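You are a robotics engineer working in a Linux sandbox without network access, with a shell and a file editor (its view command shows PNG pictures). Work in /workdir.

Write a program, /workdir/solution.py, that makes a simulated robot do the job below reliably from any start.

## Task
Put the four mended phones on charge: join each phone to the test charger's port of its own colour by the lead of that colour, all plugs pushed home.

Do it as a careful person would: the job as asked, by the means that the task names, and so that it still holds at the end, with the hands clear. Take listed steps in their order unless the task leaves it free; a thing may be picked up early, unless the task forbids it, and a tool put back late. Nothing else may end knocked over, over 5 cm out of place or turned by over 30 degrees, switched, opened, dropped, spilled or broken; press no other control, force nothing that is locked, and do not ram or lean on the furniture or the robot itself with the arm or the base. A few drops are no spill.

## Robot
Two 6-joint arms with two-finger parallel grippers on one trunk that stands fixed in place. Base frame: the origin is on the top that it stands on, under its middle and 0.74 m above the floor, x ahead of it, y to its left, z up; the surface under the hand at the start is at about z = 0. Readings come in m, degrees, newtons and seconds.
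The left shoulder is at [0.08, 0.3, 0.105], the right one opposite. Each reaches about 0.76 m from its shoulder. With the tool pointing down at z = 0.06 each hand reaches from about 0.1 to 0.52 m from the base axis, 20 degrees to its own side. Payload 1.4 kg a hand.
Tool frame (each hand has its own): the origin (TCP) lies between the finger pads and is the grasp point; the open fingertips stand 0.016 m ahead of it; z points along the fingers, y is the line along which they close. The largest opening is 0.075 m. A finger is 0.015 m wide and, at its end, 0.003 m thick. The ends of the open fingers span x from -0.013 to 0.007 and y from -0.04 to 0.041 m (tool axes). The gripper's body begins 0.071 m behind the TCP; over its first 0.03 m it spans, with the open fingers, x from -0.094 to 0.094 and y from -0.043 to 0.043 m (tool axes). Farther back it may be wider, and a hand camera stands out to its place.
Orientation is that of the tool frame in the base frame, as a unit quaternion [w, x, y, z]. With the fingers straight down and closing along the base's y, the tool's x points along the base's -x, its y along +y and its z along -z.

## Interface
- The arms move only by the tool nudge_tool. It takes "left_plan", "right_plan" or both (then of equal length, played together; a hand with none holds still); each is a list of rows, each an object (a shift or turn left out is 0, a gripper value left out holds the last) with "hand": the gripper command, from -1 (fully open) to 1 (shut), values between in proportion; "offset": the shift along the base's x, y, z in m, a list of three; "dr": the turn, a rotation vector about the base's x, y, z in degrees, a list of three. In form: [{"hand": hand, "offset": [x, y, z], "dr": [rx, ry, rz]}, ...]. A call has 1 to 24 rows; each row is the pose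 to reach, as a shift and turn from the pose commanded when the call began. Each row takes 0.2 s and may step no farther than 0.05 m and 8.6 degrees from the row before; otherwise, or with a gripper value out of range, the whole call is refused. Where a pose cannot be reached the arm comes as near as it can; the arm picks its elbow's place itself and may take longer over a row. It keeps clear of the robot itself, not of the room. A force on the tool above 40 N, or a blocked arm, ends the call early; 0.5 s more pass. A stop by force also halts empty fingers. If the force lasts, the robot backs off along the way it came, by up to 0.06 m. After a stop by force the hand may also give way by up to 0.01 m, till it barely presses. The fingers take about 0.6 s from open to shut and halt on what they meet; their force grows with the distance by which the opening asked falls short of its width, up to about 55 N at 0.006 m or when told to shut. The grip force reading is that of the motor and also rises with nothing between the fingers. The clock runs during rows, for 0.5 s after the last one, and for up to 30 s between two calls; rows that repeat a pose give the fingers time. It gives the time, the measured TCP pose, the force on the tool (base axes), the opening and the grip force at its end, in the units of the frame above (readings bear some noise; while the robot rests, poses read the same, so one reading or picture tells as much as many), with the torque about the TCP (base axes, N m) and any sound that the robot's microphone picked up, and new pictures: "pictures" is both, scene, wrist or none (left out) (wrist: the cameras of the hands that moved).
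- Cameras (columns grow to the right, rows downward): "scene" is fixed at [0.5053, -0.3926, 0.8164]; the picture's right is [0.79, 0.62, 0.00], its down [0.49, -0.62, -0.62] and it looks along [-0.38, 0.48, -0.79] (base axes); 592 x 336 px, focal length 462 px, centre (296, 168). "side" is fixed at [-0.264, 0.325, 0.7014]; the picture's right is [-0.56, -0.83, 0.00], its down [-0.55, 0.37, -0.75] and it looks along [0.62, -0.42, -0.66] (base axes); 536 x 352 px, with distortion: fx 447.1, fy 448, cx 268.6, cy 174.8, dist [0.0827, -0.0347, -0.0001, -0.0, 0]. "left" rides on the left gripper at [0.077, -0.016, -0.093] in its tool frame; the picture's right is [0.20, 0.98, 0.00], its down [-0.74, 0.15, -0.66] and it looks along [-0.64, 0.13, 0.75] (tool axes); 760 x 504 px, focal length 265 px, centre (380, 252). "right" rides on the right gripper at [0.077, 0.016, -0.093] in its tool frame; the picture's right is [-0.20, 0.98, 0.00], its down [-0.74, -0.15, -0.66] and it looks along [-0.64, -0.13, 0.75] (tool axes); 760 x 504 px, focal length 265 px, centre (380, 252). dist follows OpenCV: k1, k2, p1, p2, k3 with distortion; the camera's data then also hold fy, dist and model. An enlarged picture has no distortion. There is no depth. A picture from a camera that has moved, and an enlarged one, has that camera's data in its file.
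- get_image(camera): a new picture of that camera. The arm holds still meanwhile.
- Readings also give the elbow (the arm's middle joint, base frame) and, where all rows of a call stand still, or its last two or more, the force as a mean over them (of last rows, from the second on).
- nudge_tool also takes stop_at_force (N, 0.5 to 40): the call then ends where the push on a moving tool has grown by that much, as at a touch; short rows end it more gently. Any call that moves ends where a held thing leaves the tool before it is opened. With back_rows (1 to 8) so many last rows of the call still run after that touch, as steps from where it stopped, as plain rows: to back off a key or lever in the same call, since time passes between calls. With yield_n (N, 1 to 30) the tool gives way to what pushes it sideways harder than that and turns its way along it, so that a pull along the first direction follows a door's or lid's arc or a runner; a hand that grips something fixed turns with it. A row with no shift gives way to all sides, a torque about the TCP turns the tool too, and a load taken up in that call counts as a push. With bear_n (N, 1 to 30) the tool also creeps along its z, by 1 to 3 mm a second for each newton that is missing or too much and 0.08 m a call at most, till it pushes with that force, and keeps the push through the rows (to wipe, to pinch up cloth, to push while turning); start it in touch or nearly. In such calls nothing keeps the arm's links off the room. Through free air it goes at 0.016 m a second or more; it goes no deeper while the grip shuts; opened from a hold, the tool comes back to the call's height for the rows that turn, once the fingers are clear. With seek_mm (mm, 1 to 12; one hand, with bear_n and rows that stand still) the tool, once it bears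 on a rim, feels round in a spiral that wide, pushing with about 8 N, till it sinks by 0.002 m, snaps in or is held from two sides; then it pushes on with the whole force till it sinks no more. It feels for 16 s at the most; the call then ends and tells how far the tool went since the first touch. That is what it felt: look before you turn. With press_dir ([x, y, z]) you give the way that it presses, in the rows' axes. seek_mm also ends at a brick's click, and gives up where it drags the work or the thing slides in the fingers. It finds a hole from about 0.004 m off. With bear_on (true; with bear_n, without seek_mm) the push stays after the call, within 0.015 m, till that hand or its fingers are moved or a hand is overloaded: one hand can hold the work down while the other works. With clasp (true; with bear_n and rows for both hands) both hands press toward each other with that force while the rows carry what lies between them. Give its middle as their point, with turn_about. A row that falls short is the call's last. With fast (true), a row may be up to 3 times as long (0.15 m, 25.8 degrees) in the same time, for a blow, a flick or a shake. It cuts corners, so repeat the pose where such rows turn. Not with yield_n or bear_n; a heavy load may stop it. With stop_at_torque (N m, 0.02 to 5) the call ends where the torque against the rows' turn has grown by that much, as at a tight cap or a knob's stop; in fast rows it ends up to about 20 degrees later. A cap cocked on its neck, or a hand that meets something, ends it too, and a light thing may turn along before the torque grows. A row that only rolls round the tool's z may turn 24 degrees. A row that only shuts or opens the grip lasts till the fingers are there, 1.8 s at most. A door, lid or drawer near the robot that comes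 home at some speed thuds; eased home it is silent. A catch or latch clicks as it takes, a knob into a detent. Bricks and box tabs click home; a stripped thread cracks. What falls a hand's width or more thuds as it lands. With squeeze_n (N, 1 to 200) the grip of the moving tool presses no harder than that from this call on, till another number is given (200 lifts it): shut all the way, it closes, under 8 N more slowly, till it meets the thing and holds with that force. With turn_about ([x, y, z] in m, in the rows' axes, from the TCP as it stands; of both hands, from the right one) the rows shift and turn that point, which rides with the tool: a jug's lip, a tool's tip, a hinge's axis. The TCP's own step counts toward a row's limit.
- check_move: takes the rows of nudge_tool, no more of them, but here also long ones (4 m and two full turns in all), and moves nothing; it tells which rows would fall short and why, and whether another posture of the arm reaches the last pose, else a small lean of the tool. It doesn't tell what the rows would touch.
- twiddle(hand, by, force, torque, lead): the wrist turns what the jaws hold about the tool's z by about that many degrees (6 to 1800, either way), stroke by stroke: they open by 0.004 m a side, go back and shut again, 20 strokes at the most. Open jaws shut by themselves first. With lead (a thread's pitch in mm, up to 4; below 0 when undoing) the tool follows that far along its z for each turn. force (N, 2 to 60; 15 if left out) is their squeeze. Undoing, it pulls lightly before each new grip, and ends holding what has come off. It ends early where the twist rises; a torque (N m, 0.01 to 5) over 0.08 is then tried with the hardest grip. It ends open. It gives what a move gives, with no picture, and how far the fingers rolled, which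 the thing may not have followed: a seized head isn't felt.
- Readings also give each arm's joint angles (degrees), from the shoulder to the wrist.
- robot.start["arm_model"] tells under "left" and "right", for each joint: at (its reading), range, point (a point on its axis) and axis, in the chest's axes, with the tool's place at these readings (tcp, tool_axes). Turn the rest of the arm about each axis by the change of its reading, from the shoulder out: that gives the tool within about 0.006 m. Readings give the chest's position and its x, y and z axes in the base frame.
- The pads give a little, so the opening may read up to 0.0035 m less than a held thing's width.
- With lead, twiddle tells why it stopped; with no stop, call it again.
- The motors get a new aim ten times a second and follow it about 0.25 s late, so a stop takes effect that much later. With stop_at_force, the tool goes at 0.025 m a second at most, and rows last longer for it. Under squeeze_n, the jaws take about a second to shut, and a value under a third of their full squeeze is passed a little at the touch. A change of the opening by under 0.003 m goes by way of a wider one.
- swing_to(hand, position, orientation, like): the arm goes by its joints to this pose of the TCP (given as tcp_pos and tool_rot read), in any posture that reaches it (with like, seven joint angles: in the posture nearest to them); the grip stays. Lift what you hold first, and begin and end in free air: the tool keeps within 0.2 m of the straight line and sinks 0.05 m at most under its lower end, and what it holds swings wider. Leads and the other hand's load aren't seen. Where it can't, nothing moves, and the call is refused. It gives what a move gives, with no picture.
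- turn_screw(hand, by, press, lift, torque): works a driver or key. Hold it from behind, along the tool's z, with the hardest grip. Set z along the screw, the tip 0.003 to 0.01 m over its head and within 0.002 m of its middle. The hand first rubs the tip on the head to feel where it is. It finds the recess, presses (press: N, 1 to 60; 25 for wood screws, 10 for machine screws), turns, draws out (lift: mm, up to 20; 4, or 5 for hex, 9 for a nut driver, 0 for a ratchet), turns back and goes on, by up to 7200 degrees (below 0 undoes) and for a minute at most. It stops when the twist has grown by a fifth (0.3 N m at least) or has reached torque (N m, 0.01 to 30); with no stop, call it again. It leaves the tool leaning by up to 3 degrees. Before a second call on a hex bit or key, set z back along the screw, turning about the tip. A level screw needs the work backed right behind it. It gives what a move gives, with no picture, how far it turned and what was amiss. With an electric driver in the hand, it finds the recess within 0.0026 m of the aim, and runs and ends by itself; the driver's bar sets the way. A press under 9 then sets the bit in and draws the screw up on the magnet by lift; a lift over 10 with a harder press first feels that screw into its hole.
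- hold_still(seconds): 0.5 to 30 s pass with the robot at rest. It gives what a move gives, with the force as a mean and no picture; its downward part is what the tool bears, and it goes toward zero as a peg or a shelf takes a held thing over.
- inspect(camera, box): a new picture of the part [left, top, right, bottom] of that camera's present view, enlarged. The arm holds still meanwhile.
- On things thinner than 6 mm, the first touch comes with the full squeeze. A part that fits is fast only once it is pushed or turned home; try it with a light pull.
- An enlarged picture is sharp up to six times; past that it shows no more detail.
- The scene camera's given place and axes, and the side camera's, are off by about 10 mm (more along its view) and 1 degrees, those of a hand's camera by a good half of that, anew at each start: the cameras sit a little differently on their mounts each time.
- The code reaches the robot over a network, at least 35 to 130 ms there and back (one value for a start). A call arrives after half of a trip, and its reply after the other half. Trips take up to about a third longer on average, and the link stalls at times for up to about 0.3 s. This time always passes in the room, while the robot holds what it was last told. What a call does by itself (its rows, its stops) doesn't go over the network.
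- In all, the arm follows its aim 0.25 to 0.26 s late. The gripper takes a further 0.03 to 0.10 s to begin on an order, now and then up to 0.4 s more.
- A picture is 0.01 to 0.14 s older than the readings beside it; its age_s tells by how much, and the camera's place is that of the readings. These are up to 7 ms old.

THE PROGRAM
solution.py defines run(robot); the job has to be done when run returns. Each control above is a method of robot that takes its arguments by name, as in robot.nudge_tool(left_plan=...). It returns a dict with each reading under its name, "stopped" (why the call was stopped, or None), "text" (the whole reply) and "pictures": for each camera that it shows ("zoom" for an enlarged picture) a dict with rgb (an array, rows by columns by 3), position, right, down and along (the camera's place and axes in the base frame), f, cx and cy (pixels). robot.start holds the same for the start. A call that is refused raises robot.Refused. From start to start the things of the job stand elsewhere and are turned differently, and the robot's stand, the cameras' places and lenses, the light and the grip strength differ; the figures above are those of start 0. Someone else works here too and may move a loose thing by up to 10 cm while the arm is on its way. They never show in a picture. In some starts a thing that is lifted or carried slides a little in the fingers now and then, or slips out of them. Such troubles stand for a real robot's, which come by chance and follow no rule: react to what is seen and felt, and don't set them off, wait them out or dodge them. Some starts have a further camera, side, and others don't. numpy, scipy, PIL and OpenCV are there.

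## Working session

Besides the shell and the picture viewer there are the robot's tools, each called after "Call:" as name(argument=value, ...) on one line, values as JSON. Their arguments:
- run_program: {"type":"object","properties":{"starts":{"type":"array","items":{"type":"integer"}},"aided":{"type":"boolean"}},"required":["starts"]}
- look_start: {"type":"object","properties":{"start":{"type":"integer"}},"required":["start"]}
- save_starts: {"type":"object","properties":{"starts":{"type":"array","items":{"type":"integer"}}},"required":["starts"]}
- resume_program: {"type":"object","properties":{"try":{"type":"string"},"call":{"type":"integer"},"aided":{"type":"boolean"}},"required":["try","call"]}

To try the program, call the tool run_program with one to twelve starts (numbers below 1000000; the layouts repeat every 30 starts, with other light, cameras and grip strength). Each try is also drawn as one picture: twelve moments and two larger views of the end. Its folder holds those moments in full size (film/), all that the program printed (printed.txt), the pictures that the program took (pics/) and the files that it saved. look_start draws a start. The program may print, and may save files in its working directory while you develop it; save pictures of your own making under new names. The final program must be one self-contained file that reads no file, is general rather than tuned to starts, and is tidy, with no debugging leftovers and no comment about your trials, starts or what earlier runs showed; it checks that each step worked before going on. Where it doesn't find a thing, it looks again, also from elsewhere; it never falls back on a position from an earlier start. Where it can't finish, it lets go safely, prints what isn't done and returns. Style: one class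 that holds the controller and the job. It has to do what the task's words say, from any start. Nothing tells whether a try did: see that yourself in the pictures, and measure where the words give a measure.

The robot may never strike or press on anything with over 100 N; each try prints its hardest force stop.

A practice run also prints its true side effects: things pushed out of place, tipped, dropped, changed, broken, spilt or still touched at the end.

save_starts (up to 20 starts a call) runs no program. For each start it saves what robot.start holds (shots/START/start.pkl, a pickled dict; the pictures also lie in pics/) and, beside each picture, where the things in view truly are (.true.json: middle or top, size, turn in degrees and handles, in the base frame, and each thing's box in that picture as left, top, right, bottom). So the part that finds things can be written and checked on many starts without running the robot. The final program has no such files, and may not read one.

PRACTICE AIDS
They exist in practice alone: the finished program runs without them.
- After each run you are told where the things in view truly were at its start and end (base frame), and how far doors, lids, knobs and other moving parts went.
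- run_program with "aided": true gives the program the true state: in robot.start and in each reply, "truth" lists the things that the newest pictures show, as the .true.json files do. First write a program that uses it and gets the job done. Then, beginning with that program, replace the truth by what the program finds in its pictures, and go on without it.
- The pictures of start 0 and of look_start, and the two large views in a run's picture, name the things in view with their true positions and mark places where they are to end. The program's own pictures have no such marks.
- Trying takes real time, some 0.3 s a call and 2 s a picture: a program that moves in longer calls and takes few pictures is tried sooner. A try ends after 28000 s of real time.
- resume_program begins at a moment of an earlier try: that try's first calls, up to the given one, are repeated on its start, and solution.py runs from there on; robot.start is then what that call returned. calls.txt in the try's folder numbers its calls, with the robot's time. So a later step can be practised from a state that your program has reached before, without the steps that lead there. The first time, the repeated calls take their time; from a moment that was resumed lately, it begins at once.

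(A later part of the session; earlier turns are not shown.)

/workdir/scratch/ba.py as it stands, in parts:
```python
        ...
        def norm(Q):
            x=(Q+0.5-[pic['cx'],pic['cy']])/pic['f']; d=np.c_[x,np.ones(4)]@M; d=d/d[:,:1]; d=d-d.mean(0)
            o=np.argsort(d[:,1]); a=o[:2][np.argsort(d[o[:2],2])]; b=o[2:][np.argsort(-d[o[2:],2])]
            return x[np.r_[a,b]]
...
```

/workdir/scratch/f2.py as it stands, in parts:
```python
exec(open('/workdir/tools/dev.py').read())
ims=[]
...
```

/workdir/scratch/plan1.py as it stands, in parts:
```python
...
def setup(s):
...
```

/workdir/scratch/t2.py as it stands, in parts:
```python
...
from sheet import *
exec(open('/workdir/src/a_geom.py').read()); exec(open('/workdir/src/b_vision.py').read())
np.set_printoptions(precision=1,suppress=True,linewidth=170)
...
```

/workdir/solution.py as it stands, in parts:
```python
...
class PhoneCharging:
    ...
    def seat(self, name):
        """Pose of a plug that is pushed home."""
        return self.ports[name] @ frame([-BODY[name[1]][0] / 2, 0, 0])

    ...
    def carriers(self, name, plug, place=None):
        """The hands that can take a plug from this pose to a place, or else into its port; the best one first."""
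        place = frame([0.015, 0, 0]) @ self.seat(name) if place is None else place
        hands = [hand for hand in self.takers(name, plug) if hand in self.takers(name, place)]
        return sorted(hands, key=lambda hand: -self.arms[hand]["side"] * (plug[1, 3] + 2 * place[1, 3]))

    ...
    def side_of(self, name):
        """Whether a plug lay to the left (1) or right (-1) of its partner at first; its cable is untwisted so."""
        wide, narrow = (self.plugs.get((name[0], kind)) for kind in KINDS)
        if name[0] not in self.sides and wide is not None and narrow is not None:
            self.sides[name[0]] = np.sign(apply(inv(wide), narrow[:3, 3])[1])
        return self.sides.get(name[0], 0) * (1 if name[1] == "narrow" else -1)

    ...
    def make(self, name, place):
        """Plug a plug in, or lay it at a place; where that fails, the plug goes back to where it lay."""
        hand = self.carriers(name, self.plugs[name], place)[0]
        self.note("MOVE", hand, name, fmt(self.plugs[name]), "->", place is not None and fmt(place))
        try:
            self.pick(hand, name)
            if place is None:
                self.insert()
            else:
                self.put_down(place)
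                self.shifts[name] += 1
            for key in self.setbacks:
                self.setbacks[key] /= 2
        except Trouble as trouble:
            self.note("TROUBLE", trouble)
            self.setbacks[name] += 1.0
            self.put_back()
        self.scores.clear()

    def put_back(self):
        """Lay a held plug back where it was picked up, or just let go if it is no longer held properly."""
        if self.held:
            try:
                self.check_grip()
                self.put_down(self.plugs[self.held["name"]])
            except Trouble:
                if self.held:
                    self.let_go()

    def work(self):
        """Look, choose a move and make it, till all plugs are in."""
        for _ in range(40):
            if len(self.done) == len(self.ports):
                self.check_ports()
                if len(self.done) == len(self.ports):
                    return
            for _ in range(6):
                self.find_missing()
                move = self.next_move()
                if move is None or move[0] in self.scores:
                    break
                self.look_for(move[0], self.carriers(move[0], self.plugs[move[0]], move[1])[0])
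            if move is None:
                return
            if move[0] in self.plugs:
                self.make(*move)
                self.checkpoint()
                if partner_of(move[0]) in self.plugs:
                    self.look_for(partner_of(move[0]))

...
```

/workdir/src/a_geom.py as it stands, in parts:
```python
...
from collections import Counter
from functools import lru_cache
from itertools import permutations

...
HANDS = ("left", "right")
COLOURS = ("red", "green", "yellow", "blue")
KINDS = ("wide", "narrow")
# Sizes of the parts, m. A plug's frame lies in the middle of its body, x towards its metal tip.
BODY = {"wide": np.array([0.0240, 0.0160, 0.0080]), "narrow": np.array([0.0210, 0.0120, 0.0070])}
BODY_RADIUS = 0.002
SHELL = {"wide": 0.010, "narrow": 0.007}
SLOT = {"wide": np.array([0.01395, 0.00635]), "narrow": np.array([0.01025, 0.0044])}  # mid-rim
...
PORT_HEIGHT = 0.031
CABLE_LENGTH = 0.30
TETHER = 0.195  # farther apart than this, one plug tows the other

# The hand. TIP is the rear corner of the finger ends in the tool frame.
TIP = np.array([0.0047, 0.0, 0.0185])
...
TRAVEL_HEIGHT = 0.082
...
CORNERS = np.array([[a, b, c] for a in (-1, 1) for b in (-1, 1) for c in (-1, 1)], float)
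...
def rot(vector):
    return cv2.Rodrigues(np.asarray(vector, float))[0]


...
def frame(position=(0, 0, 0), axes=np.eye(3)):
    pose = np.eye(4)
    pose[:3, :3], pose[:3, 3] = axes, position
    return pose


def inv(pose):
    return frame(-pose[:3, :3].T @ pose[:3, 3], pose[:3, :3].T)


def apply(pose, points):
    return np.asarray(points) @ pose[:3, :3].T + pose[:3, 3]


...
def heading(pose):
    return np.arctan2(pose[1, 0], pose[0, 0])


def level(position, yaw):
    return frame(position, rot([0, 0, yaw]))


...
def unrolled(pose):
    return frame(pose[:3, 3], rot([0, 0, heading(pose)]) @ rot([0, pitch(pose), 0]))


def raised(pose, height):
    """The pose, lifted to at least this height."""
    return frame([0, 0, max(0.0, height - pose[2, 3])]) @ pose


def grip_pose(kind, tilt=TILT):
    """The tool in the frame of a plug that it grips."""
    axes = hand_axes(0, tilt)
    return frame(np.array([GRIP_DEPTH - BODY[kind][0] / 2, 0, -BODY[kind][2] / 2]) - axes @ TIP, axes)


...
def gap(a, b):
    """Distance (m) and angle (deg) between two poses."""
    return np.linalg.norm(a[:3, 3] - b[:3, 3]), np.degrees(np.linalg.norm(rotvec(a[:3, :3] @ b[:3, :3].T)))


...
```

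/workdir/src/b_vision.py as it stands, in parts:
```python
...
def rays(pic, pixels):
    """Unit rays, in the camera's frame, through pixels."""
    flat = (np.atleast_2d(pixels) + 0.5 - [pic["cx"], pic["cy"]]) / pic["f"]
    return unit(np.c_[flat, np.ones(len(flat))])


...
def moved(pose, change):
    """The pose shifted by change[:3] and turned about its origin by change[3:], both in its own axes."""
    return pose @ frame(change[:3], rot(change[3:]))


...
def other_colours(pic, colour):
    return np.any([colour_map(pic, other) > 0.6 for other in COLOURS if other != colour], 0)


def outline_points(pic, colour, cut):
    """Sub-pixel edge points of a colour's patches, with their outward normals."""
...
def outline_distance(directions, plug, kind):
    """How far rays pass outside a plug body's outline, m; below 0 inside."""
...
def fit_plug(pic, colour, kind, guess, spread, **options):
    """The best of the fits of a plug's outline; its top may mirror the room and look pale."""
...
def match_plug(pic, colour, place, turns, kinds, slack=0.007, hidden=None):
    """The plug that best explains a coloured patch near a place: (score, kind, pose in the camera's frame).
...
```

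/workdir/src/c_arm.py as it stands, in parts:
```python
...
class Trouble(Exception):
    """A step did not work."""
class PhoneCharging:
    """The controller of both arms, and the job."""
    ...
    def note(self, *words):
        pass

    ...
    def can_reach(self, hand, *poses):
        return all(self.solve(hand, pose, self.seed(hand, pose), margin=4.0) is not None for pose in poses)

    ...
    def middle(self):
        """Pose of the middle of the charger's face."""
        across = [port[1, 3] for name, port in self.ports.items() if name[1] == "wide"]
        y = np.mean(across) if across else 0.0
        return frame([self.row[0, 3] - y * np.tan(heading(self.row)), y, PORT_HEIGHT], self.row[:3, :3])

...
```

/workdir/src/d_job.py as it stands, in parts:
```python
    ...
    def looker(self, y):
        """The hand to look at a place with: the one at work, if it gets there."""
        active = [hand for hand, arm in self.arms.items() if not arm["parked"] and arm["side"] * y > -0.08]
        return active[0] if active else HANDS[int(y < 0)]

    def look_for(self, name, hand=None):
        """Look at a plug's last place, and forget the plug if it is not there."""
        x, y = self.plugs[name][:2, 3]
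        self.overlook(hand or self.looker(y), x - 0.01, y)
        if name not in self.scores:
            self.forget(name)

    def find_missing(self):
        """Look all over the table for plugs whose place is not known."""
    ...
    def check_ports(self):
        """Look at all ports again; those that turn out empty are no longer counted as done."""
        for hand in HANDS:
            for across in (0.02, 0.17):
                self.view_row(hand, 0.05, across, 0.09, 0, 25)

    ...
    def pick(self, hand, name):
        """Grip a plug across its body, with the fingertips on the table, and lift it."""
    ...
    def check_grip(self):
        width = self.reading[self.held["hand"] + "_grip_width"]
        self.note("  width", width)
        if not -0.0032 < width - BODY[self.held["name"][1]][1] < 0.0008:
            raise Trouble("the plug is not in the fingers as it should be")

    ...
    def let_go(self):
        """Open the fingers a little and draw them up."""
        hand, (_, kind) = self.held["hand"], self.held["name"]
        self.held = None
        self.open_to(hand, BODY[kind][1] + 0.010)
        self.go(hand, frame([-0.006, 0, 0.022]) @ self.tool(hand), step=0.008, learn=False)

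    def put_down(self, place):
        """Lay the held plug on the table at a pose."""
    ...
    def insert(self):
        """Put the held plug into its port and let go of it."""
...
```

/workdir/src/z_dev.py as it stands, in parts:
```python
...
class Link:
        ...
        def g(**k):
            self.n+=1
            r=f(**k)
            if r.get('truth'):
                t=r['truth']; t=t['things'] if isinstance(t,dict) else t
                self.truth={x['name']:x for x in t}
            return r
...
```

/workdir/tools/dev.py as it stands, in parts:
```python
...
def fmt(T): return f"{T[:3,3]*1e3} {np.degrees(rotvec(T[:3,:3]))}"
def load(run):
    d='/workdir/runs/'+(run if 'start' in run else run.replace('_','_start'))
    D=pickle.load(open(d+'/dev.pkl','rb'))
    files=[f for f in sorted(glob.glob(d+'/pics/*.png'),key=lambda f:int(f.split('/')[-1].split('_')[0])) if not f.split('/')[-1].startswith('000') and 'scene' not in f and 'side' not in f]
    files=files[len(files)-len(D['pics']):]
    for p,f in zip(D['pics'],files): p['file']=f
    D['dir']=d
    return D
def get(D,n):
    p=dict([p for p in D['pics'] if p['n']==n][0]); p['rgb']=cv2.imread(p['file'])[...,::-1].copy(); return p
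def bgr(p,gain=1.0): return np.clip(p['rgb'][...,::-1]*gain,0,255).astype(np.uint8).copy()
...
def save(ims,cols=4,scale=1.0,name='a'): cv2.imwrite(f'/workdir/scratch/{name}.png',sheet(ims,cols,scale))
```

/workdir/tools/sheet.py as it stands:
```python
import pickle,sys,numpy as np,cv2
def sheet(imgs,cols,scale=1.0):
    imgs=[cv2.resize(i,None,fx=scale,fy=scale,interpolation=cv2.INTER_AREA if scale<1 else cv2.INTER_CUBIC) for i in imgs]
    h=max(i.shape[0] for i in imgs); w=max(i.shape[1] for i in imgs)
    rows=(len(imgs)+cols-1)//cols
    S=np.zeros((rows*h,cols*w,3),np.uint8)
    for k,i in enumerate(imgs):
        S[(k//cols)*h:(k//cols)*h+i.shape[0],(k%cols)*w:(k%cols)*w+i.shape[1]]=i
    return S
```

View /workdir/scratch/a.png

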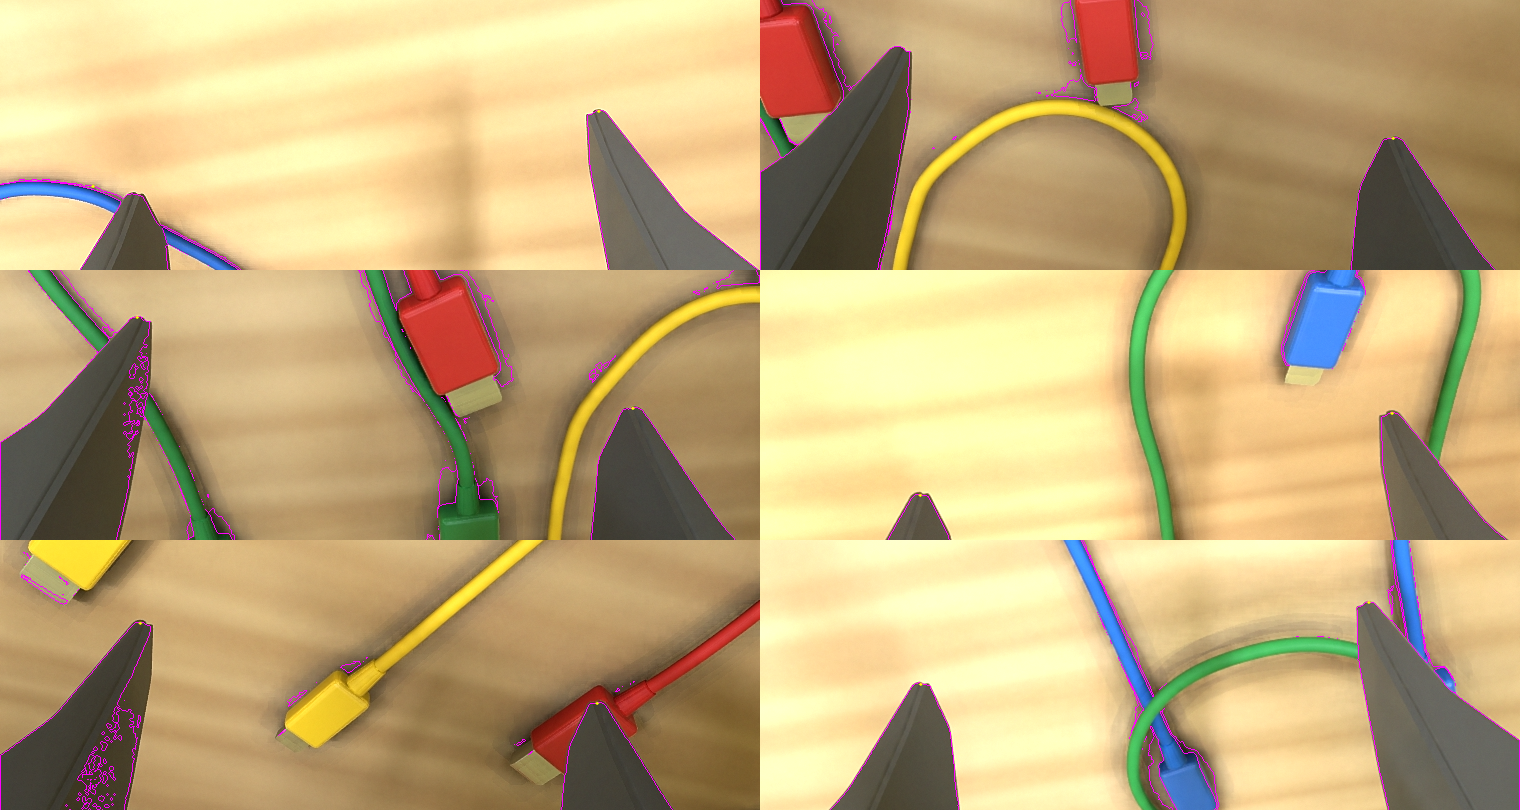

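```bash
cd /workdir; cat > tools/sm.py <<'EOF'
#!/usr/bin/env python3
"""sm.py cols scale RUN:n,n,n RUN:n ... : pictures at or before call numbers (upright)"""
exec(open('/workdir/tools/dev.py').read())
ims=[]
for a in sys.argv[3:]:
    r,ns=a.split(':'); D=load(r)
    for n in ns.split(','):
        n=max(p['n'] for p in D['pics'] if p['n']<=int(n))
        p=get(D,n); im=bgr(p,min(1.6,150/p['rgb'].mean()))[::-1,::-1].copy(); cv2.putText(im,f'{r}:{n}',(5,28),0,1,(255,255,255),2); ims.append(im)
save(ims,int(sys.argv[1]),float(sys.argv[2]))
EOF
python3 tools/sm.py 4 0.5 023_0:99,103,272,288,294,359 023_2:81,151,265,217 023_1:148,214
```

```text
(no output)
```

View /workdir/scratch/a.png

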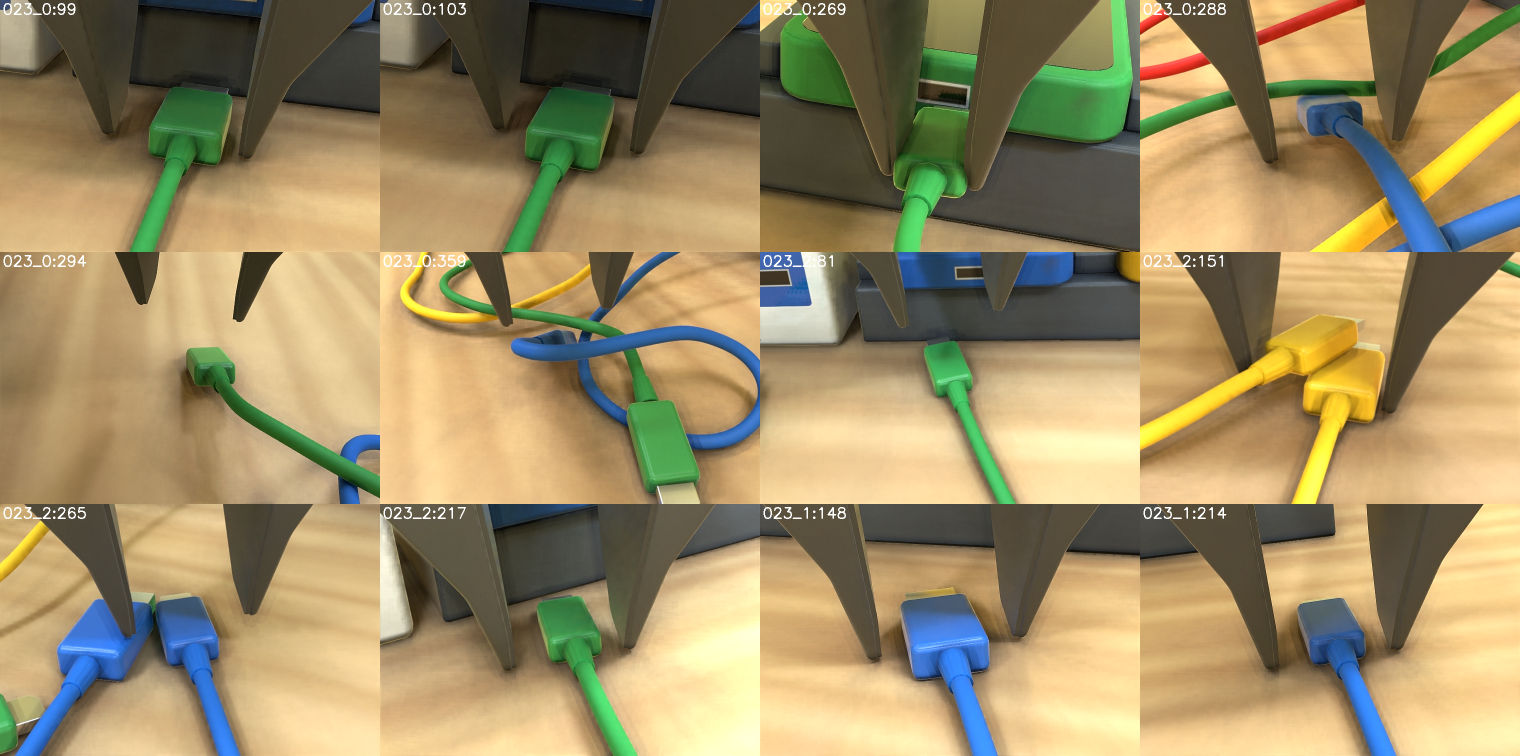

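```bash
cd /workdir; cat > scratch/ds.py <<'EOF'
exec(open('/workdir/tools/dev.py').read())
import re
def dataset(runs):
    out=[]
    for r in runs:
        D=load(r); name=None; lines=open(D['dir']+'/log.txt').read().split('\n')
        for i,l in enumerate(lines):
            w=l.split()
            if len(w)<2: continue
            if w[1]=='MOVE': name=(w[3][2:-2],w[4][1:-2]); hand=w[2]; v=[[float(x) for x in g.split()] for g in re.findall(r'\[([^\]|]*)\]',l.split(']',1)[1])]; last=level(np.array(v[0])/1e3,np.radians(v[1][2])); k=0
            if w[1]=='close' and name:
                n=int(w[0].strip('[]').split('|')[1])
                v=[[float(x) for x in g.split()] for g in re.findall(r'\[([^\]|]*)\]',l.split(']',1)[1])]
                out.append(dict(run=r,n=n,name=name,hand=hand,guess=last,down=k>0,D=D)); k+=1
                if v: last=unrolled(frame(np.array(v[0])/1e3,rot(np.radians(v[1]))))
    return out
def tipoff(pic,plug,kind):
    tool=pic['pose']@inv(pic['mount']); return (apply(inv(unrolled(plug))@tool,TIP)-apply(grip_pose(kind),TIP))*1e3
EOF
cat > scratch/f3.py <<'EOF'
exec(open('/workdir/scratch/ds.py').read())
S=[s for s in dataset(['023_0','023_1','023_2','023_6']) if s['down'] and not (s['run']=='023_0' and s['n']>275)]
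print(len(S)); res={}
t=time.time()
for s in S:
    pic=get(s['D'],s['n']); colour,kind=s['name']
    guess, cover = inv(pic["pose"]) @ s['guess'], other_colours(pic, colour)
    turns = [guess[:3, :3] @ rot([0, 0, yaw]) for yaw in np.radians(np.arange(-16, 17, 4))]
    score, _, pose = match_plug(pic, colour, guess[:3, 3], turns, [kind], 0.008, cover)
    fit=fit_plug(pic, colour, kind, pose, [0.005, 0.005, 0.003, 3, 1, 8], hidden=cover)
    res.setdefault((s['run'],s['hand']),[]).append(f"{s['n']}{colour[0]}{kind[0]}:{tipoff(pic,pic['pose']@fit['pose'],kind)[2]:.1f}/{fit['share']*100:.0f}" if fit else 'none')
for k,v in res.items(): print(k,*v)
print(time.time()-t)
EOF
python3 scratch/f3.py
```

```text
129
('023_0', 'left') 40yn:-0.2/92 42yn:-0.3/94 54rw:1.4/95 77rn:-0.7/88 99gw:4.5/74 101gw:4.6/70 103gw:0.9/78 111bw:1.8/77 151yw:0.8/113 172gw:4.7/69 174gw:5.0/70 176gw:4.5/73 196gw:1.4/78 198gw:1.2/81 200gw:3.4/78 208gw:1.4/78 210gw:3.2/79 212gw:3.5/77 232gw:1.4/75 256gn:0.5/88
('023_0', 'right') 183gn:0.2/82 219gn:-1.6/82
('023_1', 'right') 41gw:2.0/78 43gw:2.1/78 132gn:0.1/88 144bw:2.2/71 146bw:2.0/67 148bw:2.0/66 154bn:1.1/57 166bw:2.5/65 178bn:4.5/49 190gn:0.3/91 202bw:2.3/70 214bn:3.2/32 220gn:0.2/90 232bw:2.0/73 244bn:0.6/66 246bn:0.9/29 258gn:0.4/91 270bw:2.2/68 272bw:1.9/74 284bw:2.1/64 286bw:2.0/64 308bn:1.8/74 320bn:-0.4/70 332bn:-0.2/66 334bn:-1.1/71 346bn:-0.5/70 358bn:-1.0/71 370gn:0.6/91 382gn:0.6/87 394gn:0.4/90 406gn:0.2/86 418bn:0.1/73 508gn:0.3/89 522bn:0.4/73
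('023_1', 'left') 56yw:1.3/93 77yn:-1.2/94 89rw:0.5/90 110rn:-0.4/91 431yn:-0.7/57 443yn:-2.0/71 455yn:-2.0/82 467yn:-2.3/81 479yn:-2.0/71 495yn:-2.1/72 544yn:-2.1/80 556yn:-2.1/89 568yn:-2.0/80
('023_2', 'left') 40yn:-0.4/91 92gw:1.3/90 94gw:1.1/93 147yw:1.4/74 149yw:1.3/75 151yw:1.3/67 157rw:0.5/92 192rn:-0.4/91 228yw:1.1/93 327gn:-1.3/90
('023_2', 'right') 217gn:-0.4/90 251gn:-0.6/90 253gn:0.3/81 265bn:8.3/87 271bn:0.6/76 283bw:2.4/68 304bn:1.8/69 354yn:13.7/68
('023_6', 'right') 47gn:3.8/89 49gn:3.8/86 51gn:3.8/89 57gn:3.9/89 59gn:3.8/86 61gn:3.8/90 69gn:3.9/89 71gn:3.7/89 73gn:3.7/85 93gn:3.9/90 95gn:3.9/89 97gn:3.8/90 105gn:3.8/88 107gn:3.9/86 109gn:3.8/87 115gn:4.0/89 125bw:5.1/87 156gn:3.9/87 158gn:4.0/86 160gn:3.8/87 196gn:3.8/89 198gn:3.8/89 200gn:3.8/89 291bw:5.3/82 321bw:5.1/86 333yw:5.1/101 335yw:5.0/105 337yw:5.0/100 349bw:4.9/87 385bw:5.1/87 397yw:5.3/99 399yw:5.2/100 401yw:5.1/102
('023_6', 'left') 80yn:-0.9/94 134gw:1.2/93 183yn:-0.8/114 219yw:1.0/106 231rw:1.1/94 252rn:-0.3/96 264rn:-1.8/90 300yn:-0.7/110 362yw:1.0/101
69.13823533058167
```

```bash
cd /workdir; cat > scratch/f4.py <<'EOF'
exec(open('/workdir/scratch/ds.py').read())
want={'023_0':[40,54,77,151,256],'023_1':[56,77,89,110,190,258],'023_2':[40,92,157,192,228,217],'023_6':[80,134,231,252,362]}
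S=[s for s in dataset(list(want)) if s['n'] in want[s['run']]]
for kind in KINDS:
    items=[]
    for s in S:
        if s['name'][1]!=kind: continue
        pic=get(s['D'],s['n']); colour=s['name'][0]
        guess, cover = inv(pic["pose"]) @ s['guess'], other_colours(pic, colour)
        turns = [guess[:3, :3] @ rot([0, 0, yaw]) for yaw in np.radians(np.arange(-16, 17, 4))]
        score, _, pose = match_plug(pic, colour, guess[:3, 3], turns, [kind], 0.008, cover)
        fit=fit_plug(pic, colour, kind, pose, [0.005, 0.005, 0.003, 3, 1, 8], hidden=cover)
        pts=outline_points(pic,colour,0.33)[0]; R=rays(pic,pts); R=R[np.abs(outline_distance(R,fit['pose'],kind))<0.0005]
        items.append((pic,fit['pose'],R))
    B0=BODY[kind].copy()
    def mis(x):
        global BODY_RADIUS
        BODY[kind]=B0+x[:3]; BODY_RADIUS=0.002+x[3]; out=[]
        for k,(pic,pose,R) in enumerate(items):
            P=moved(pose,x[4+6*k:10+6*k]); d=outline_distance(R,P,kind)/0.0001
            W=pic['pose']@P
            out+= [np.sign(d)*np.sqrt(np.log1p(d*d))*0.5, [tipoff(pic,W,kind)[2]/0.5, np.degrees(W[2,0])/1.0, np.degrees(W[2,1])/1.0]]
        return np.concatenate(out)
    r=least_squares(mis,np.zeros(4+6*len(items)),x_scale=[0.001]*4+([0.001]*3+[0.02]*3)*len(items),max_nfev=30)
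    mis(r.x); print(kind,len(items),BODY[kind]*1e3,BODY_RADIUS*1e3,r.cost,0.5*(mis(r.x*0)**2).sum()); mis(r.x)
    print(np.array([[tipoff(p,p['pose']@moved(P,r.x[4+6*k:10+6*k]),kind)[2],*np.degrees((p['pose']@moved(P,r.x[4+6*k:10+6*k]))[2,:2])] for k,(p,P,R) in enumerate(items)]).T)
    BODY[kind]=B0; BODY_RADIUS=0.002
EOF
python3 scratch/f4.py; grep -h "width" runs/023_start*/log.txt | awk '{print $3}' | sort -n | uniq -c | head -30; python3 - <<'EOF'
import json
for t in json.load(open('/workdir/shots/1/pics/000_scene.true.json'))['things']:
    if 'plug' in t['name'] and 'red' in t['name']: print(t)
EOF
```

```text
wide 10 [22.8  15.64  8.25] 1.9285830038350193 36.1501416074912 80.18675221565516
[[ 0.09 -0.17  0.02 -0.24  0.45 -0.31  0.1   0.27 -0.12 -0.22]
 [ 0.32  0.06 -0.19 -0.25 -1.17 -2.12 -0.73  0.47  0.34  0.24]
 [-1.38  0.02 -1.13  0.05 -0.13 -0.52 -0.84 -0.37  0.11 -0.17]]
narrow 12 [20.83 12.05  6.89] 1.9167053791040156 48.283560974141906 64.81022070774814
[[-0.04 -0.33  0.42 -0.74 -0.21  0.64  0.72 -0.07 -0.17  0.37 -0.66 -0.1 ]
 [ 0.31  0.01  0.39 -0.34  0.26 -1.11 -1.08 -0.31 -0.47 -1.14  1.09  0.73]
 [-1.08  0.12 -1.5  -0.11  0.66  0.16  0.   -1.07  0.81 -0.13 -0.27  0.79]]
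      2 
      9 0.011
     27 0.0111
     34 0.0112
     21 0.0113
      9 0.0114
      2 0.0115
      6 0.0146
      6 0.0147
     19 0.0148
      9 0.0149
      1 0.0152
      1 0.0153
{'name': 'wide red plug', 'centre': [0.375, 0.219, 0.004], 'size': [0.016, 0.008, 0.042], 'yaw': -55.0, 'tilt': 90, 'foot_top_z': [0.0, 0.008], 'box': [361, 157, 376, 164]}
{'name': 'narrow red plug', 'centre': [0.333, 0.278, 0.004], 'size': [0.012, 0.007, 0.038], 'yaw': -55.0, 'tilt': 90, 'foot_top_z': [0.0, 0.007], 'box': [343, 149, 356, 154]}
```

```bash
cd /workdir; sed -i 's/"wide": np.array(\[0.0240, 0.0160, 0.0080\])/"wide": np.array([0.0230, 0.0158, 0.0081])/; s/SHELL = {"wide": 0.010/SHELL = {"wide": 0.009/' src/a_geom.py; grep -n "^BODY\|^SHELL" src/a_geom.py; python3 tools/ins.py f 023; python3 scratch/f3.py | cut -c1-420
```

```text
20:BODY = {"wide": np.array([0.0230, 0.0158, 0.0081]), "narrow": np.array([0.0210, 0.0120, 0.0070])}
21:BODY_RADIUS = 0.002
22:SHELL = {"wide": 0.009, "narrow": 0.007}
0 129 l blue w False 0, 0.0005 down [-2.2 -0.6  1.9] gate [-5.4 -0.2  2.7] touch [ 4.7 -1.7 -0.7] rest [ 4.5 -2.2 -1.3] 19.0
2 172 l red w False 0, 0.0005 down [-1.6 -0.7  0.1] gate [-5.2 -1.   3. ] touch [ 2.   0.2 -3.2] rest [ 2.2  0.4 -4.5] 19.0
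l w 11 of 13 down [-1.1 -0.4  0.9]±[1.2 1.3 0.5] touch [ 3.3 -0.4 -0.3]±[0.9 0.7 1. ] rest [11.7 -0.2  0.3]±[1.2 0.5 0.6] F [10  1]
l n 5 of 5 down [-0.4  0.5 -1.1]±[1.  1.5 0.8] touch [-1.1 -0.7  1.6]±[0.7 0.1 0.6] rest [ 4.8 -0.6  2. ]±[0.7 0.4 0.5] F [5]
r w 2 of 2 down [-0.7  0.1  1.5]±[0.5 0.5 0.1] touch [ 5.1  0.1 -1. ]±[0.7 0.2 0.1] rest [13.6  1.1 -0.9]±[0.8 0.4 0.2] F [2]
r n 2 of 2 down [-1.4 -0.   0.3]±[0.4 0.1 0.4] touch [ 1.4  0.9 -0.8]±[0.7 0.3 1. ] rest [ 8.2  1.1 -0.2]±[0.3 0.6 0.8] F [2]
129
('023_0', 'left') 40yn:-0.2/92 42yn:-0.3/94 54rw:0.7/95 77rn:-0.7/88 99gw:3.8/77 101gw:3.7/71 103gw:0.1/79 111bw:1.1/76 151yw:0.0/114 172gw:2.8/69 174gw:3.4/69 176gw:3.7/75 196gw:0.7/77 198gw:0.4/81 200gw:0.6/76 208gw:0.7/78 210gw:0.9/78 212gw:0.4/79 232gw:0.6/75 256gn:0.5/88
('023_0', 'right') 183gn:0.2/82 219gn:-1.6/82
('023_1', 'right') 41gw:1.4/82 43gw:1.4/78 132gn:0.1/88 144bw:1.4/72 146bw:1.1/67 148bw:0.9/70 154bn:1.1/57 166bw:1.7/66 178bn:4.5/49 190gn:0.3/91 202bw:1.4/70 214bn:3.2/32 220gn:0.2/90 232bw:1.2/73 244bn:0.6/66 246bn:0.9/29 258gn:0.4/91 270bw:1.4/68 272bw:1.1/74 284bw:1.2/63 286bw:1.1/66 308bn:1.8/74 320bn:-0.4/70 332bn:-0.2/66 334bn:-1.1/71 346bn:-0.5/70 358bn:-1.0/71 370gn:0.6/91 382gn:0.6/87 394gn:0.4/90 406gn:0.
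('023_1', 'left') 56yw:0.6/93 77yn:-1.2/94 89rw:-0.0/89 110rn:-0.4/91 431yn:-0.7/57 443yn:-2.0/71 455yn:-2.0/82 467yn:-2.3/81 479yn:-2.0/71 495yn:-2.1/72 544yn:-2.1/80 556yn:-2.1/89 568yn:-2.0/80
('023_2', 'left') 40yn:-0.4/91 92gw:0.7/90 94gw:0.5/93 147yw:0.6/71 149yw:0.4/77 151yw:0.3/67 157rw:-0.1/91 192rn:-0.4/91 228yw:0.5/93 327gn:-1.3/90
('023_2', 'right') 217gn:-0.4/90 251gn:-0.6/90 253gn:0.3/81 265bn:8.3/87 271bn:0.6/76 283bw:1.2/71 304bn:1.8/69 354yn:13.7/68
('023_6', 'right') 47gn:3.8/89 49gn:3.8/86 51gn:3.8/89 57gn:3.9/89 59gn:3.8/86 61gn:3.8/90 69gn:3.9/89 71gn:3.7/89 73gn:3.7/85 93gn:3.9/90 95gn:3.9/89 97gn:3.8/90 105gn:3.8/88 107gn:3.9/86 109gn:3.8/87 115gn:4.0/89 125bw:4.4/87 156gn:3.9/87 158gn:4.0/86 160gn:3.8/87 196gn:3.8/89 198gn:3.8/89 200gn:3.8/89 291bw:4.6/82 321bw:4.4/86 333yw:4.4/101 335yw:4.4/105 337yw:4.4/100 349bw:4.2/88 385bw:4.5/87 397yw:4.7/99 399yw:4
('023_6', 'left') 80yn:-0.9/94 134gw:0.6/92 183yn:-0.8/114 219yw:0.3/106 231rw:0.4/94 252rn:-0.3/96 264rn:-1.8/90 300yn:-0.7/110 362yw:0.4/101
72.72454118728638
```

```bash
cd /workdir; mkdir -p scratch/old; cp -r src scratch/old/src_023; cat > src/a_plan.py <<'EOF'

# ---------------------------------------------------------------- the leads on the table

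def partner_of(name):
    return name[0], KINDS[name[1] == "wide"]


def lead_shape(first, second):
    """Plan view of a lead between two plug poses: points from the middle of one plug to that of the other."""
    ends = [pose[:2, 3] - 0.02 * pose[:2, 0] for pose in (first, second)]
    t, reach = np.linspace(0, 1, 36)[:, None], np.arange(0.02, 0.25, 0.005)[:, None, None]
    curves = ((1 - t) ** 3 * ends[0] + 3 * t * (1 - t) ** 2 * (ends[0] - reach * first[:2, 0])
              + 3 * t ** 2 * (1 - t) * (ends[1] - reach * second[:2, 0]) + t ** 3 * ends[1])
    lengths = np.linalg.norm(np.diff(curves, axis=1), axis=2).sum(1)
    return np.vstack([first[:2, 3], curves[np.abs(lengths - CABLE_LENGTH).argmin()], second[:2, 3]])


def outside(plug, shape):
    """How far a plug lies outside the loop of a lead, m; below 0 inside."""
    return -cv2.pointPolygonTest(shape.astype(np.float32), tuple(plug[:2, 3]), True)


def room_round(plug, points, along=(-0.014, -0.006, 0.002)):
    """Distance from places on a plug's axis, by default where the fingers come down, to the nearest of some points."""
    axis = plug[:2, 3] + np.array(along)[:, None] * plug[:2, 0]
    return np.linalg.norm(axis[:, None] - points, axis=2).min(initial=1.0)


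def towed(plug, partner, side):
    """About where a loose plug ends up when its partner, on whose given side it lies, is taken to a pose."""
    offset = apply(inv(partner), plug[:3, 3])
    offset[1] = side * max(side * offset[1], 0.09)
    offset[:2] *= min(1.0, TETHER / np.linalg.norm(offset[:2]))
    return level(apply(partner, offset), heading(partner) + side * 0.6)
EOF
python3 - <<'EOF'
import re
p='/workdir/src/a_geom.py'; s=open(p).read()
s=s.replace("CABLE_LENGTH = 0.30\n","CABLE_LENGTH = 0.28\n").replace("from functools import lru_cache\n","")
s=s.replace("TETHER = 0.195  # farther apart than this, one plug tows the other\n","TETHER = 0.195  # farther apart than this, one plug tows the other\nSIDING = 0.195  # so far from the ports a loose plug is clear of every lead that is plugged in\n")
open(p,'w').write(s)
EOF
python3 - <<'EOF'
exec(open('/workdir/tools/dev.py').read())
for w in (0.073,0.197):
    s=lead_shape(level([-.012,0,0],0),level([-.012,w,0],0)); print(-s[:,0].min())
EOF
cat > src/e_plan.py <<'EOF'

    # ------------------------------------------------------------ choosing the next move

    def seat(self, name):
        """Pose of a plug that is pushed home."""
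        return self.ports[name] @ frame([-BODY[name[1]][0] / 2, 0, 0])

    def takers(self, name, plug):
        """The hands that can grip a plug at this pose."""
        key = name[1], plug.round(3).tobytes()
        if key not in self.reach:
            grip = plug @ grip_pose(name[1])
            self.reach[key] = [hand for hand in HANDS if self.can_reach(hand, grip, raised(grip, TRAVEL_HEIGHT))]
        return self.reach[key]

    def carriers(self, name, plug, place=None):
        """The hands that can take a plug from this pose to a place, or else into its port; the best one first."""
        place = frame([0.015, 0, 0]) @ self.seat(name) if place is None else place
        hands = [hand for hand in self.takers(name, plug) if hand in self.takers(name, place)]
        return sorted(hands, key=lambda hand: -self.arms[hand]["side"] * (plug[1, 3] + 2 * place[1, 3]))

    def side_of(self, name):
        """Whether a plug lay to the left (1) or right (-1) of its partner at first; its cable is untwisted so."""
        wide, narrow = (self.plugs.get((name[0], kind)) for kind in KINDS)
        if name[0] not in self.sides and wide is not None and narrow is not None:
            self.sides[name[0]] = np.sign(apply(inv(wide), narrow[:3, 3])[1])
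        return self.sides.get(name[0], 0) * (1 if name[1] == "narrow" else -1)

    def depth(self, plug):
        """How far a plug lies from the row of ports."""
        return -apply(inv(self.row), plug[:3, 3])[0]

    def is_under(self, colour, name, plug):
        """Whether a lead, once plugged in, hangs over a plug at this pose, or over where its partner tows it."""
        loop = lead_shape(*(self.seat((colour, kind)) for kind in KINDS))
        poses = [plug]
        if name[1] == "narrow" and partner_of(name) not in self.done:
            poses.append(towed(plug, self.seat(partner_of(name)), self.side_of(name)))
        return min(outside(pose, loop) for pose in poses) < 0.032

    def crowds(self, colour, name):
        """Whether a lead lies where the fingers have to come down for a plug."""
        return colour != name[0] and room_round(self.plugs[name], self.cables[colour]) < BODY[name[1]][1] / 2 + 0.008

    def lead_order(self):
        """The order of the loose leads that needs the fewest plugs moved out of the way."""
        colours = [colour for colour in COLOURS if any(name[0] == colour for name in self.plugs)]
        costs = np.zeros((len(colours), len(colours)))
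        for first, colour in enumerate(colours):
            for name, plug in self.plugs.items():
                second = colours.index(name[0])
                if second != first:
                    aside = frame([self.depth(plug) - SIDING, 0, 0]) @ plug
                    costs[first, second] += (self.depth(plug) < SIDING - 0.02 and self.is_under(colour, name, plug))
                    costs[first, second] += self.PEN * self.is_under(colour, name, aside)
                    costs[second, first] += 0.9 * self.crowds(colour, name) + 0.3 * self.setbacks[name]
                    costs[second, first] += 5.0 * ((colour, "wide") in self.done)
        best = min(permutations(range(len(colours))), key=lambda order: np.triu(costs[np.ix_(order, order)]).sum())
        return [colours[k] for k in best]

    def resting_place(self, name):
        """The best place to lay a plug out of the way, on its own side of its partner: (cost, pose or None)."""
        plug, partner = self.plugs[name], partner_of(name)
        other = self.seat(partner) if partner in self.done else self.plugs.get(partner)
        foreign = [colour for colour in COLOURS if colour != name[0]]
        cables = np.vstack([self.cables[colour] for colour in foreign])
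        heads = np.reshape([pose[:2, 3] for key, pose in self.plugs.items() if key[0] != name[0]], (-1, 2))
        loops = [lead_shape(*(self.plugs[colour, kind] for kind in KINDS)) for colour in foreign
                 if all((colour, kind) in self.plugs for kind in KINDS)]
        places = []
        for depth in (0.09, 0.12, 0.15, 0.18) if partner in self.done else (SIDING, SIDING + 0.02):
            for across in np.arange(-0.27, 0.30, 0.01):
                place = self.middle() @ frame([-depth, across, BODY[name[1]][2] / 2 - PORT_HEIGHT])
                cost = 6.0 * gap(place, plug)[0] + 3.0 * (gap(place, plug)[0] < 0.02)
                cost += np.interp(room_round(place, cables, (-0.02, -0.005, 0.01)), [0.008, 0.02, 0.04], [3, 0.5, 0])
                cost += np.interp(room_round(place, heads, np.arange(-0.08, 0, 0.01)), [0.015, 0.035], [2, 0])
                cost += 1.5 * any(outside(place, loop) < 0 for loop in loops)
                cost += 3.0 * any(self.is_under(colour, name, place) for colour in foreign
                                  if (colour, "narrow") in self.done)
                if other is not None:
                    apart = self.side_of(name) * apply(inv(other), place[:3, 3])[1]
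                    cost += np.interp(apart, [0.0, 0.035, 0.06, 0.09, 0.2], [9, 3, 0, 0, 2])
                places.append((cost, place))
        for cost, place in sorted(places, key=lambda item: item[0]):
            if self.carriers(name, plug, place) and (partner not in self.done or self.carriers(name, place)):
                return cost, place
        return np.inf, None

    def next_move(self):
        """The next move: (name of a plug, place to lay it or None to plug it in)."""
        order = self.lead_order()
        name = next((order[0], kind) for kind in KINDS if (order[0], kind) in self.plugs)
        aside = [key for key, plug in self.plugs.items() if key[0] != name[0] and self.shifts[key] < 3
                 and self.depth(plug) < SIDING - 0.02 and self.is_under(name[0], key, plug)]
        if not aside or all(any(self.crowds(colour, key) for colour in order) for key in aside):
            first = aside[0] if aside else name
            crowd = [key for key in self.plugs if self.crowds(key[0], first) and self.shifts[key] < 2
                     and not any(self.crowds(colour, key) for colour in order)]
            aside = sorted(crowd, key=lambda key: gap(self.plugs[key], self.plugs[first])[0])[:1] or aside
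        if not aside and not self.carriers(name, self.plugs[name]):
            aside = [name]
        self.note("PLAN", order, aside)
        moves = []
        for key in aside:
            cost, place = self.resting_place(key)
            cost += self.setbacks[key] + 5.0 * any(self.crowds(colour, key) for colour in order)
            moves += [(cost, key, place)] * (place is not None)
        return min(moves, key=lambda move: move[0])[1:] if moves else (name, None)

    # ------------------------------------------------------------ the job

    def make(self, name, place):
        """Plug a plug in, or lay it at a place; where that fails, the plug goes back to where it lay."""
        hands = self.carriers(name, self.plugs[name], place)
        self.note("MOVE", *hands[:1] or ["none"], name, fmt(self.plugs[name]), "->", place is not None and fmt(place))
        try:
            if not hands:
                raise Trouble("no hand can reach the plug")
            self.pick(hands[0], name)
            if place is None:
                self.insert()
            else:
                self.put_down(place)
                self.shifts[name] += 1
            self.setbacks[name] = 0
        except Trouble as trouble:
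            self.note("TROUBLE", trouble)
            self.setbacks[name] += 1
            self.put_back()
        self.scores.clear()

    def put_back(self):
        """Lay a held plug back where it was picked up, or just let go if it is no longer held properly."""
        if self.held:
            try:
                self.check_grip()
                self.put_down(self.plugs[self.held["name"]])
            except Trouble:
                if self.held:
                    self.let_go()

    def choose(self):
        """The next move, once the plugs that it depends on have been seen afresh; None if no loose plug is found."""
        for _ in range(12):
            self.find_missing()
            if not self.plugs:
                return None
            name, place = self.next_move()
            needed = list(self.plugs) if name[1] == "wide" and place is None else [name]
            stale = [key for key in needed if key not in self.scores]
            if not stale:
                break
            self.look_for(min(stale, key=lambda key: self.arms[self.looker(self.plugs[key][1, 3])]["parked"]))
        return (name, place) if name in self.plugs else None

    def work(self):
        """Look, choose a move and make it, till all plugs are in."""
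        for _ in range(self.MOVES):
            if len(self.done) == len(self.ports):
                self.check_ports()
                if len(self.done) == len(self.ports):
                    return
            move = self.choose()
            if move is None or self.setbacks[move[0]] > 2:
                return
            self.make(*move)
            self.checkpoint()
            for name in (move[0], partner_of(move[0])):
                if name in self.plugs and name not in self.scores:
                    self.look_for(name)

    PEN = 2.0
    MOVES = 20

    def checkpoint(self):
        pass
EOF
cat > scratch/plan2.py <<'EOF'
exec(open('/workdir/scratch/plan1.py').read().split("def cables")[0])
def cables(j):
    for c in COLOURS:
        P=[j.seat((c,k)) if (c,k) in j.done else j.plugs[c,k] for k in KINDS]
        pts=lead_shape(*P); t=np.linspace(0,len(pts)-1,150); pts=np.c_[[np.interp(t,np.arange(len(pts)),pts[:,a]) for a in (0,1)]].T
        j.cables[c]=np.vstack([pts]+[apply(p,CORNERS*[.012,.007,0])[:,:2] for p in P])
PhoneCharging.PEN=float(sys.argv[1])
for s in map(int,sys.argv[2:]):
    j,fx,cy=setup(s); out=[]; t0=time.time()
    for _ in range(20):
        if not j.plugs: break
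        cables(j); name,place=j.next_move(); p=partner_of(name)
        if place is None:
            out.append(f"{name[0][0].upper()}{name[1][0]}"); j.done.add(name); j.plugs.pop(name)
            if p in j.plugs: j.plugs[p]=towed(j.plugs[p],j.seat(name),j.side_of(p))
        else:
            out.append(f"{name[0][0]}{name[1][0]}({(j.plugs[name][1,3]-cy)*1e3:.0f}>{(place[1,3]-cy)*1e3:.0f}|{j.resting_place(name)[0]:.1f})"); j.plugs[name]=place; j.shifts[name]+=1
    print(s,len(out),*out,flush=True)
EOF
python3 scratch/plan2.py 2 $(seq 0 14) > scratch/pl_a.txt & python3 scratch/plan2.py 2 $(seq 16 29) > scratch/pl_b.txt; wait; cat scratch/pl_a.txt scratch/pl_b.txt
```

```text
0.15939591836734698
0.11068571428571429
0 9 yn(74>120|0.6) Rw Rn Gw Gn Bw Bn Yw Yn
1 11 yw(28>80|0.7) rw(209>50|2.2) yn(89>210|2.3) Gw Gn Bw Bn Yw Yn Rw Rn
2 11 yw(31>60|0.5) yn(96>120|0.7) rw(174>150|1.5) Gw Gn Bw Bn Yw Yn Rw Rn
3 11 rw(171>170|0.8) yn(122>120|0.8) yw(29>0|1.6) Gw Gn Bw Bn Yw Yn Rw Rn
4 12 yw(69>90|0.7) yn(136>270|2.8) Gw Gn Yw rn(208>220|0.4) rn(220>240|0.1) Yn Rw Rn Bw Bn
5 10 yn(125>100|0.5) yw(64>40|0.7) Rw Rn Gw Gn Bw Bn Yw Yn
6 10 yn(161>190|1.1) gn(-3>0|0.6) Bw Bn Yw Yn Gw Gn Rw Rn
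7 10 yw(112>90|0.9) yn(182>150|1.1) Gw Gn Bw Bn Yw Yn Rw Rn
8 10 yn(76>70|0.8) Rw Rn yw(6>10|0.9) Gw Gn Yw Yn Bw Bn
9 13 rw(181>210|0.5) yw(75>100|0.8) yn(144>160|0.9) bw(-65>40|1.7) Gw bn(-132>-100|1.9) Gn Yw Yn Rw Rn Bw Bn
10 10 yn(60>60|0.9) Rw Rn yw(-10>-90|2.6) Gw Gn Bw Bn Yw Yn
11 11 yn(117>110|0.6) yw(46>50|0.7) rw(205>150|1.6) Gw Gn Bw Bn Yw Yn Rw Rn
12 10 bw(-173>-170|0.5) gn(-89>-120|0.6) Yw Yn Rw Rn Gw Gn Bw Bn
13 12 yw(91>70|1.0) yn(163>220|2.7) Gw Gn Bw Bn Yw rn(214>210|0.1) rn(210>190|0.1) Yn Rw Rn
14 9 gn(-77>-80|0.6) Yw Yn Rw Rn Gw Gn Bw Bn
16 11 gw(-13>-60|0.7) gn(-77>-160|3.1) Yw yn(175>70|0.7) Yn Rw Rn Gw Gn Bw Bn
17 11 yw(48>90|0.6) rw(157>50|2.4) yn(107>220|2.2) Gw Gn Bw Bn Yw Yn Rw Rn
18 9 yn(66>80|0.5) Rw Rn Gw Gn Yw Yn Bw Bn
19 12 rw(154>170|0.4) rn(216>230|0.6) yn(118>80|0.9) yw(50>20|1.0) Gw Gn Bw Bn Yw Yn Rw Rn
20 11 bw(-194>-190|0.7) gn(-9>-70|2.1) Yw Yn gw(63>20|1.0) Rw Rn Gw Gn Bw Bn
21 11 rw(191>230|0.8) yn(99>70|1.0) yw(32>-60|2.3) Rw Rn Gw Gn Bw Bn Yw Yn
22 10 yn(99>90|0.6) yw(32>30|0.6) Rw Rn Gw Gn Bw Bn Yw Yn
23 9 yn(62>60|0.6) Rw Rn Gw Gn Bw Bn Yw Yn
24 10 yn(79>50|0.8) Rw Rn yw(11>-10|1.0) Gw Gn Bw Bn Yw Yn
25 12 rw(138>140|0.6) rn(210>210|0.6) yn(115>100|1.1) yw(43>40|1.3) Gw Gn Bw Bn Yw Yn Rw Rn
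26 10 gn(-88>-60|0.6) gw(-21>70|2.2) Yw Yn Rw Rn Gw Gn Bw Bn
27 11 gw(-40>-60|0.5) gn(-118>-170|1.6) bw(-178>-100|1.6) Yw Yn Rw Rn Gw Gn Bw Bn
28 11 yw(66>140|0.9) rw(215>200|1.2) yn(124>290|2.7) Gw Gn Bw Bn Yw Yn Rw Rn
29 9 yn(70>70|0.4) Rw Rn Gw Gn Bw Bn Yw Yn
```

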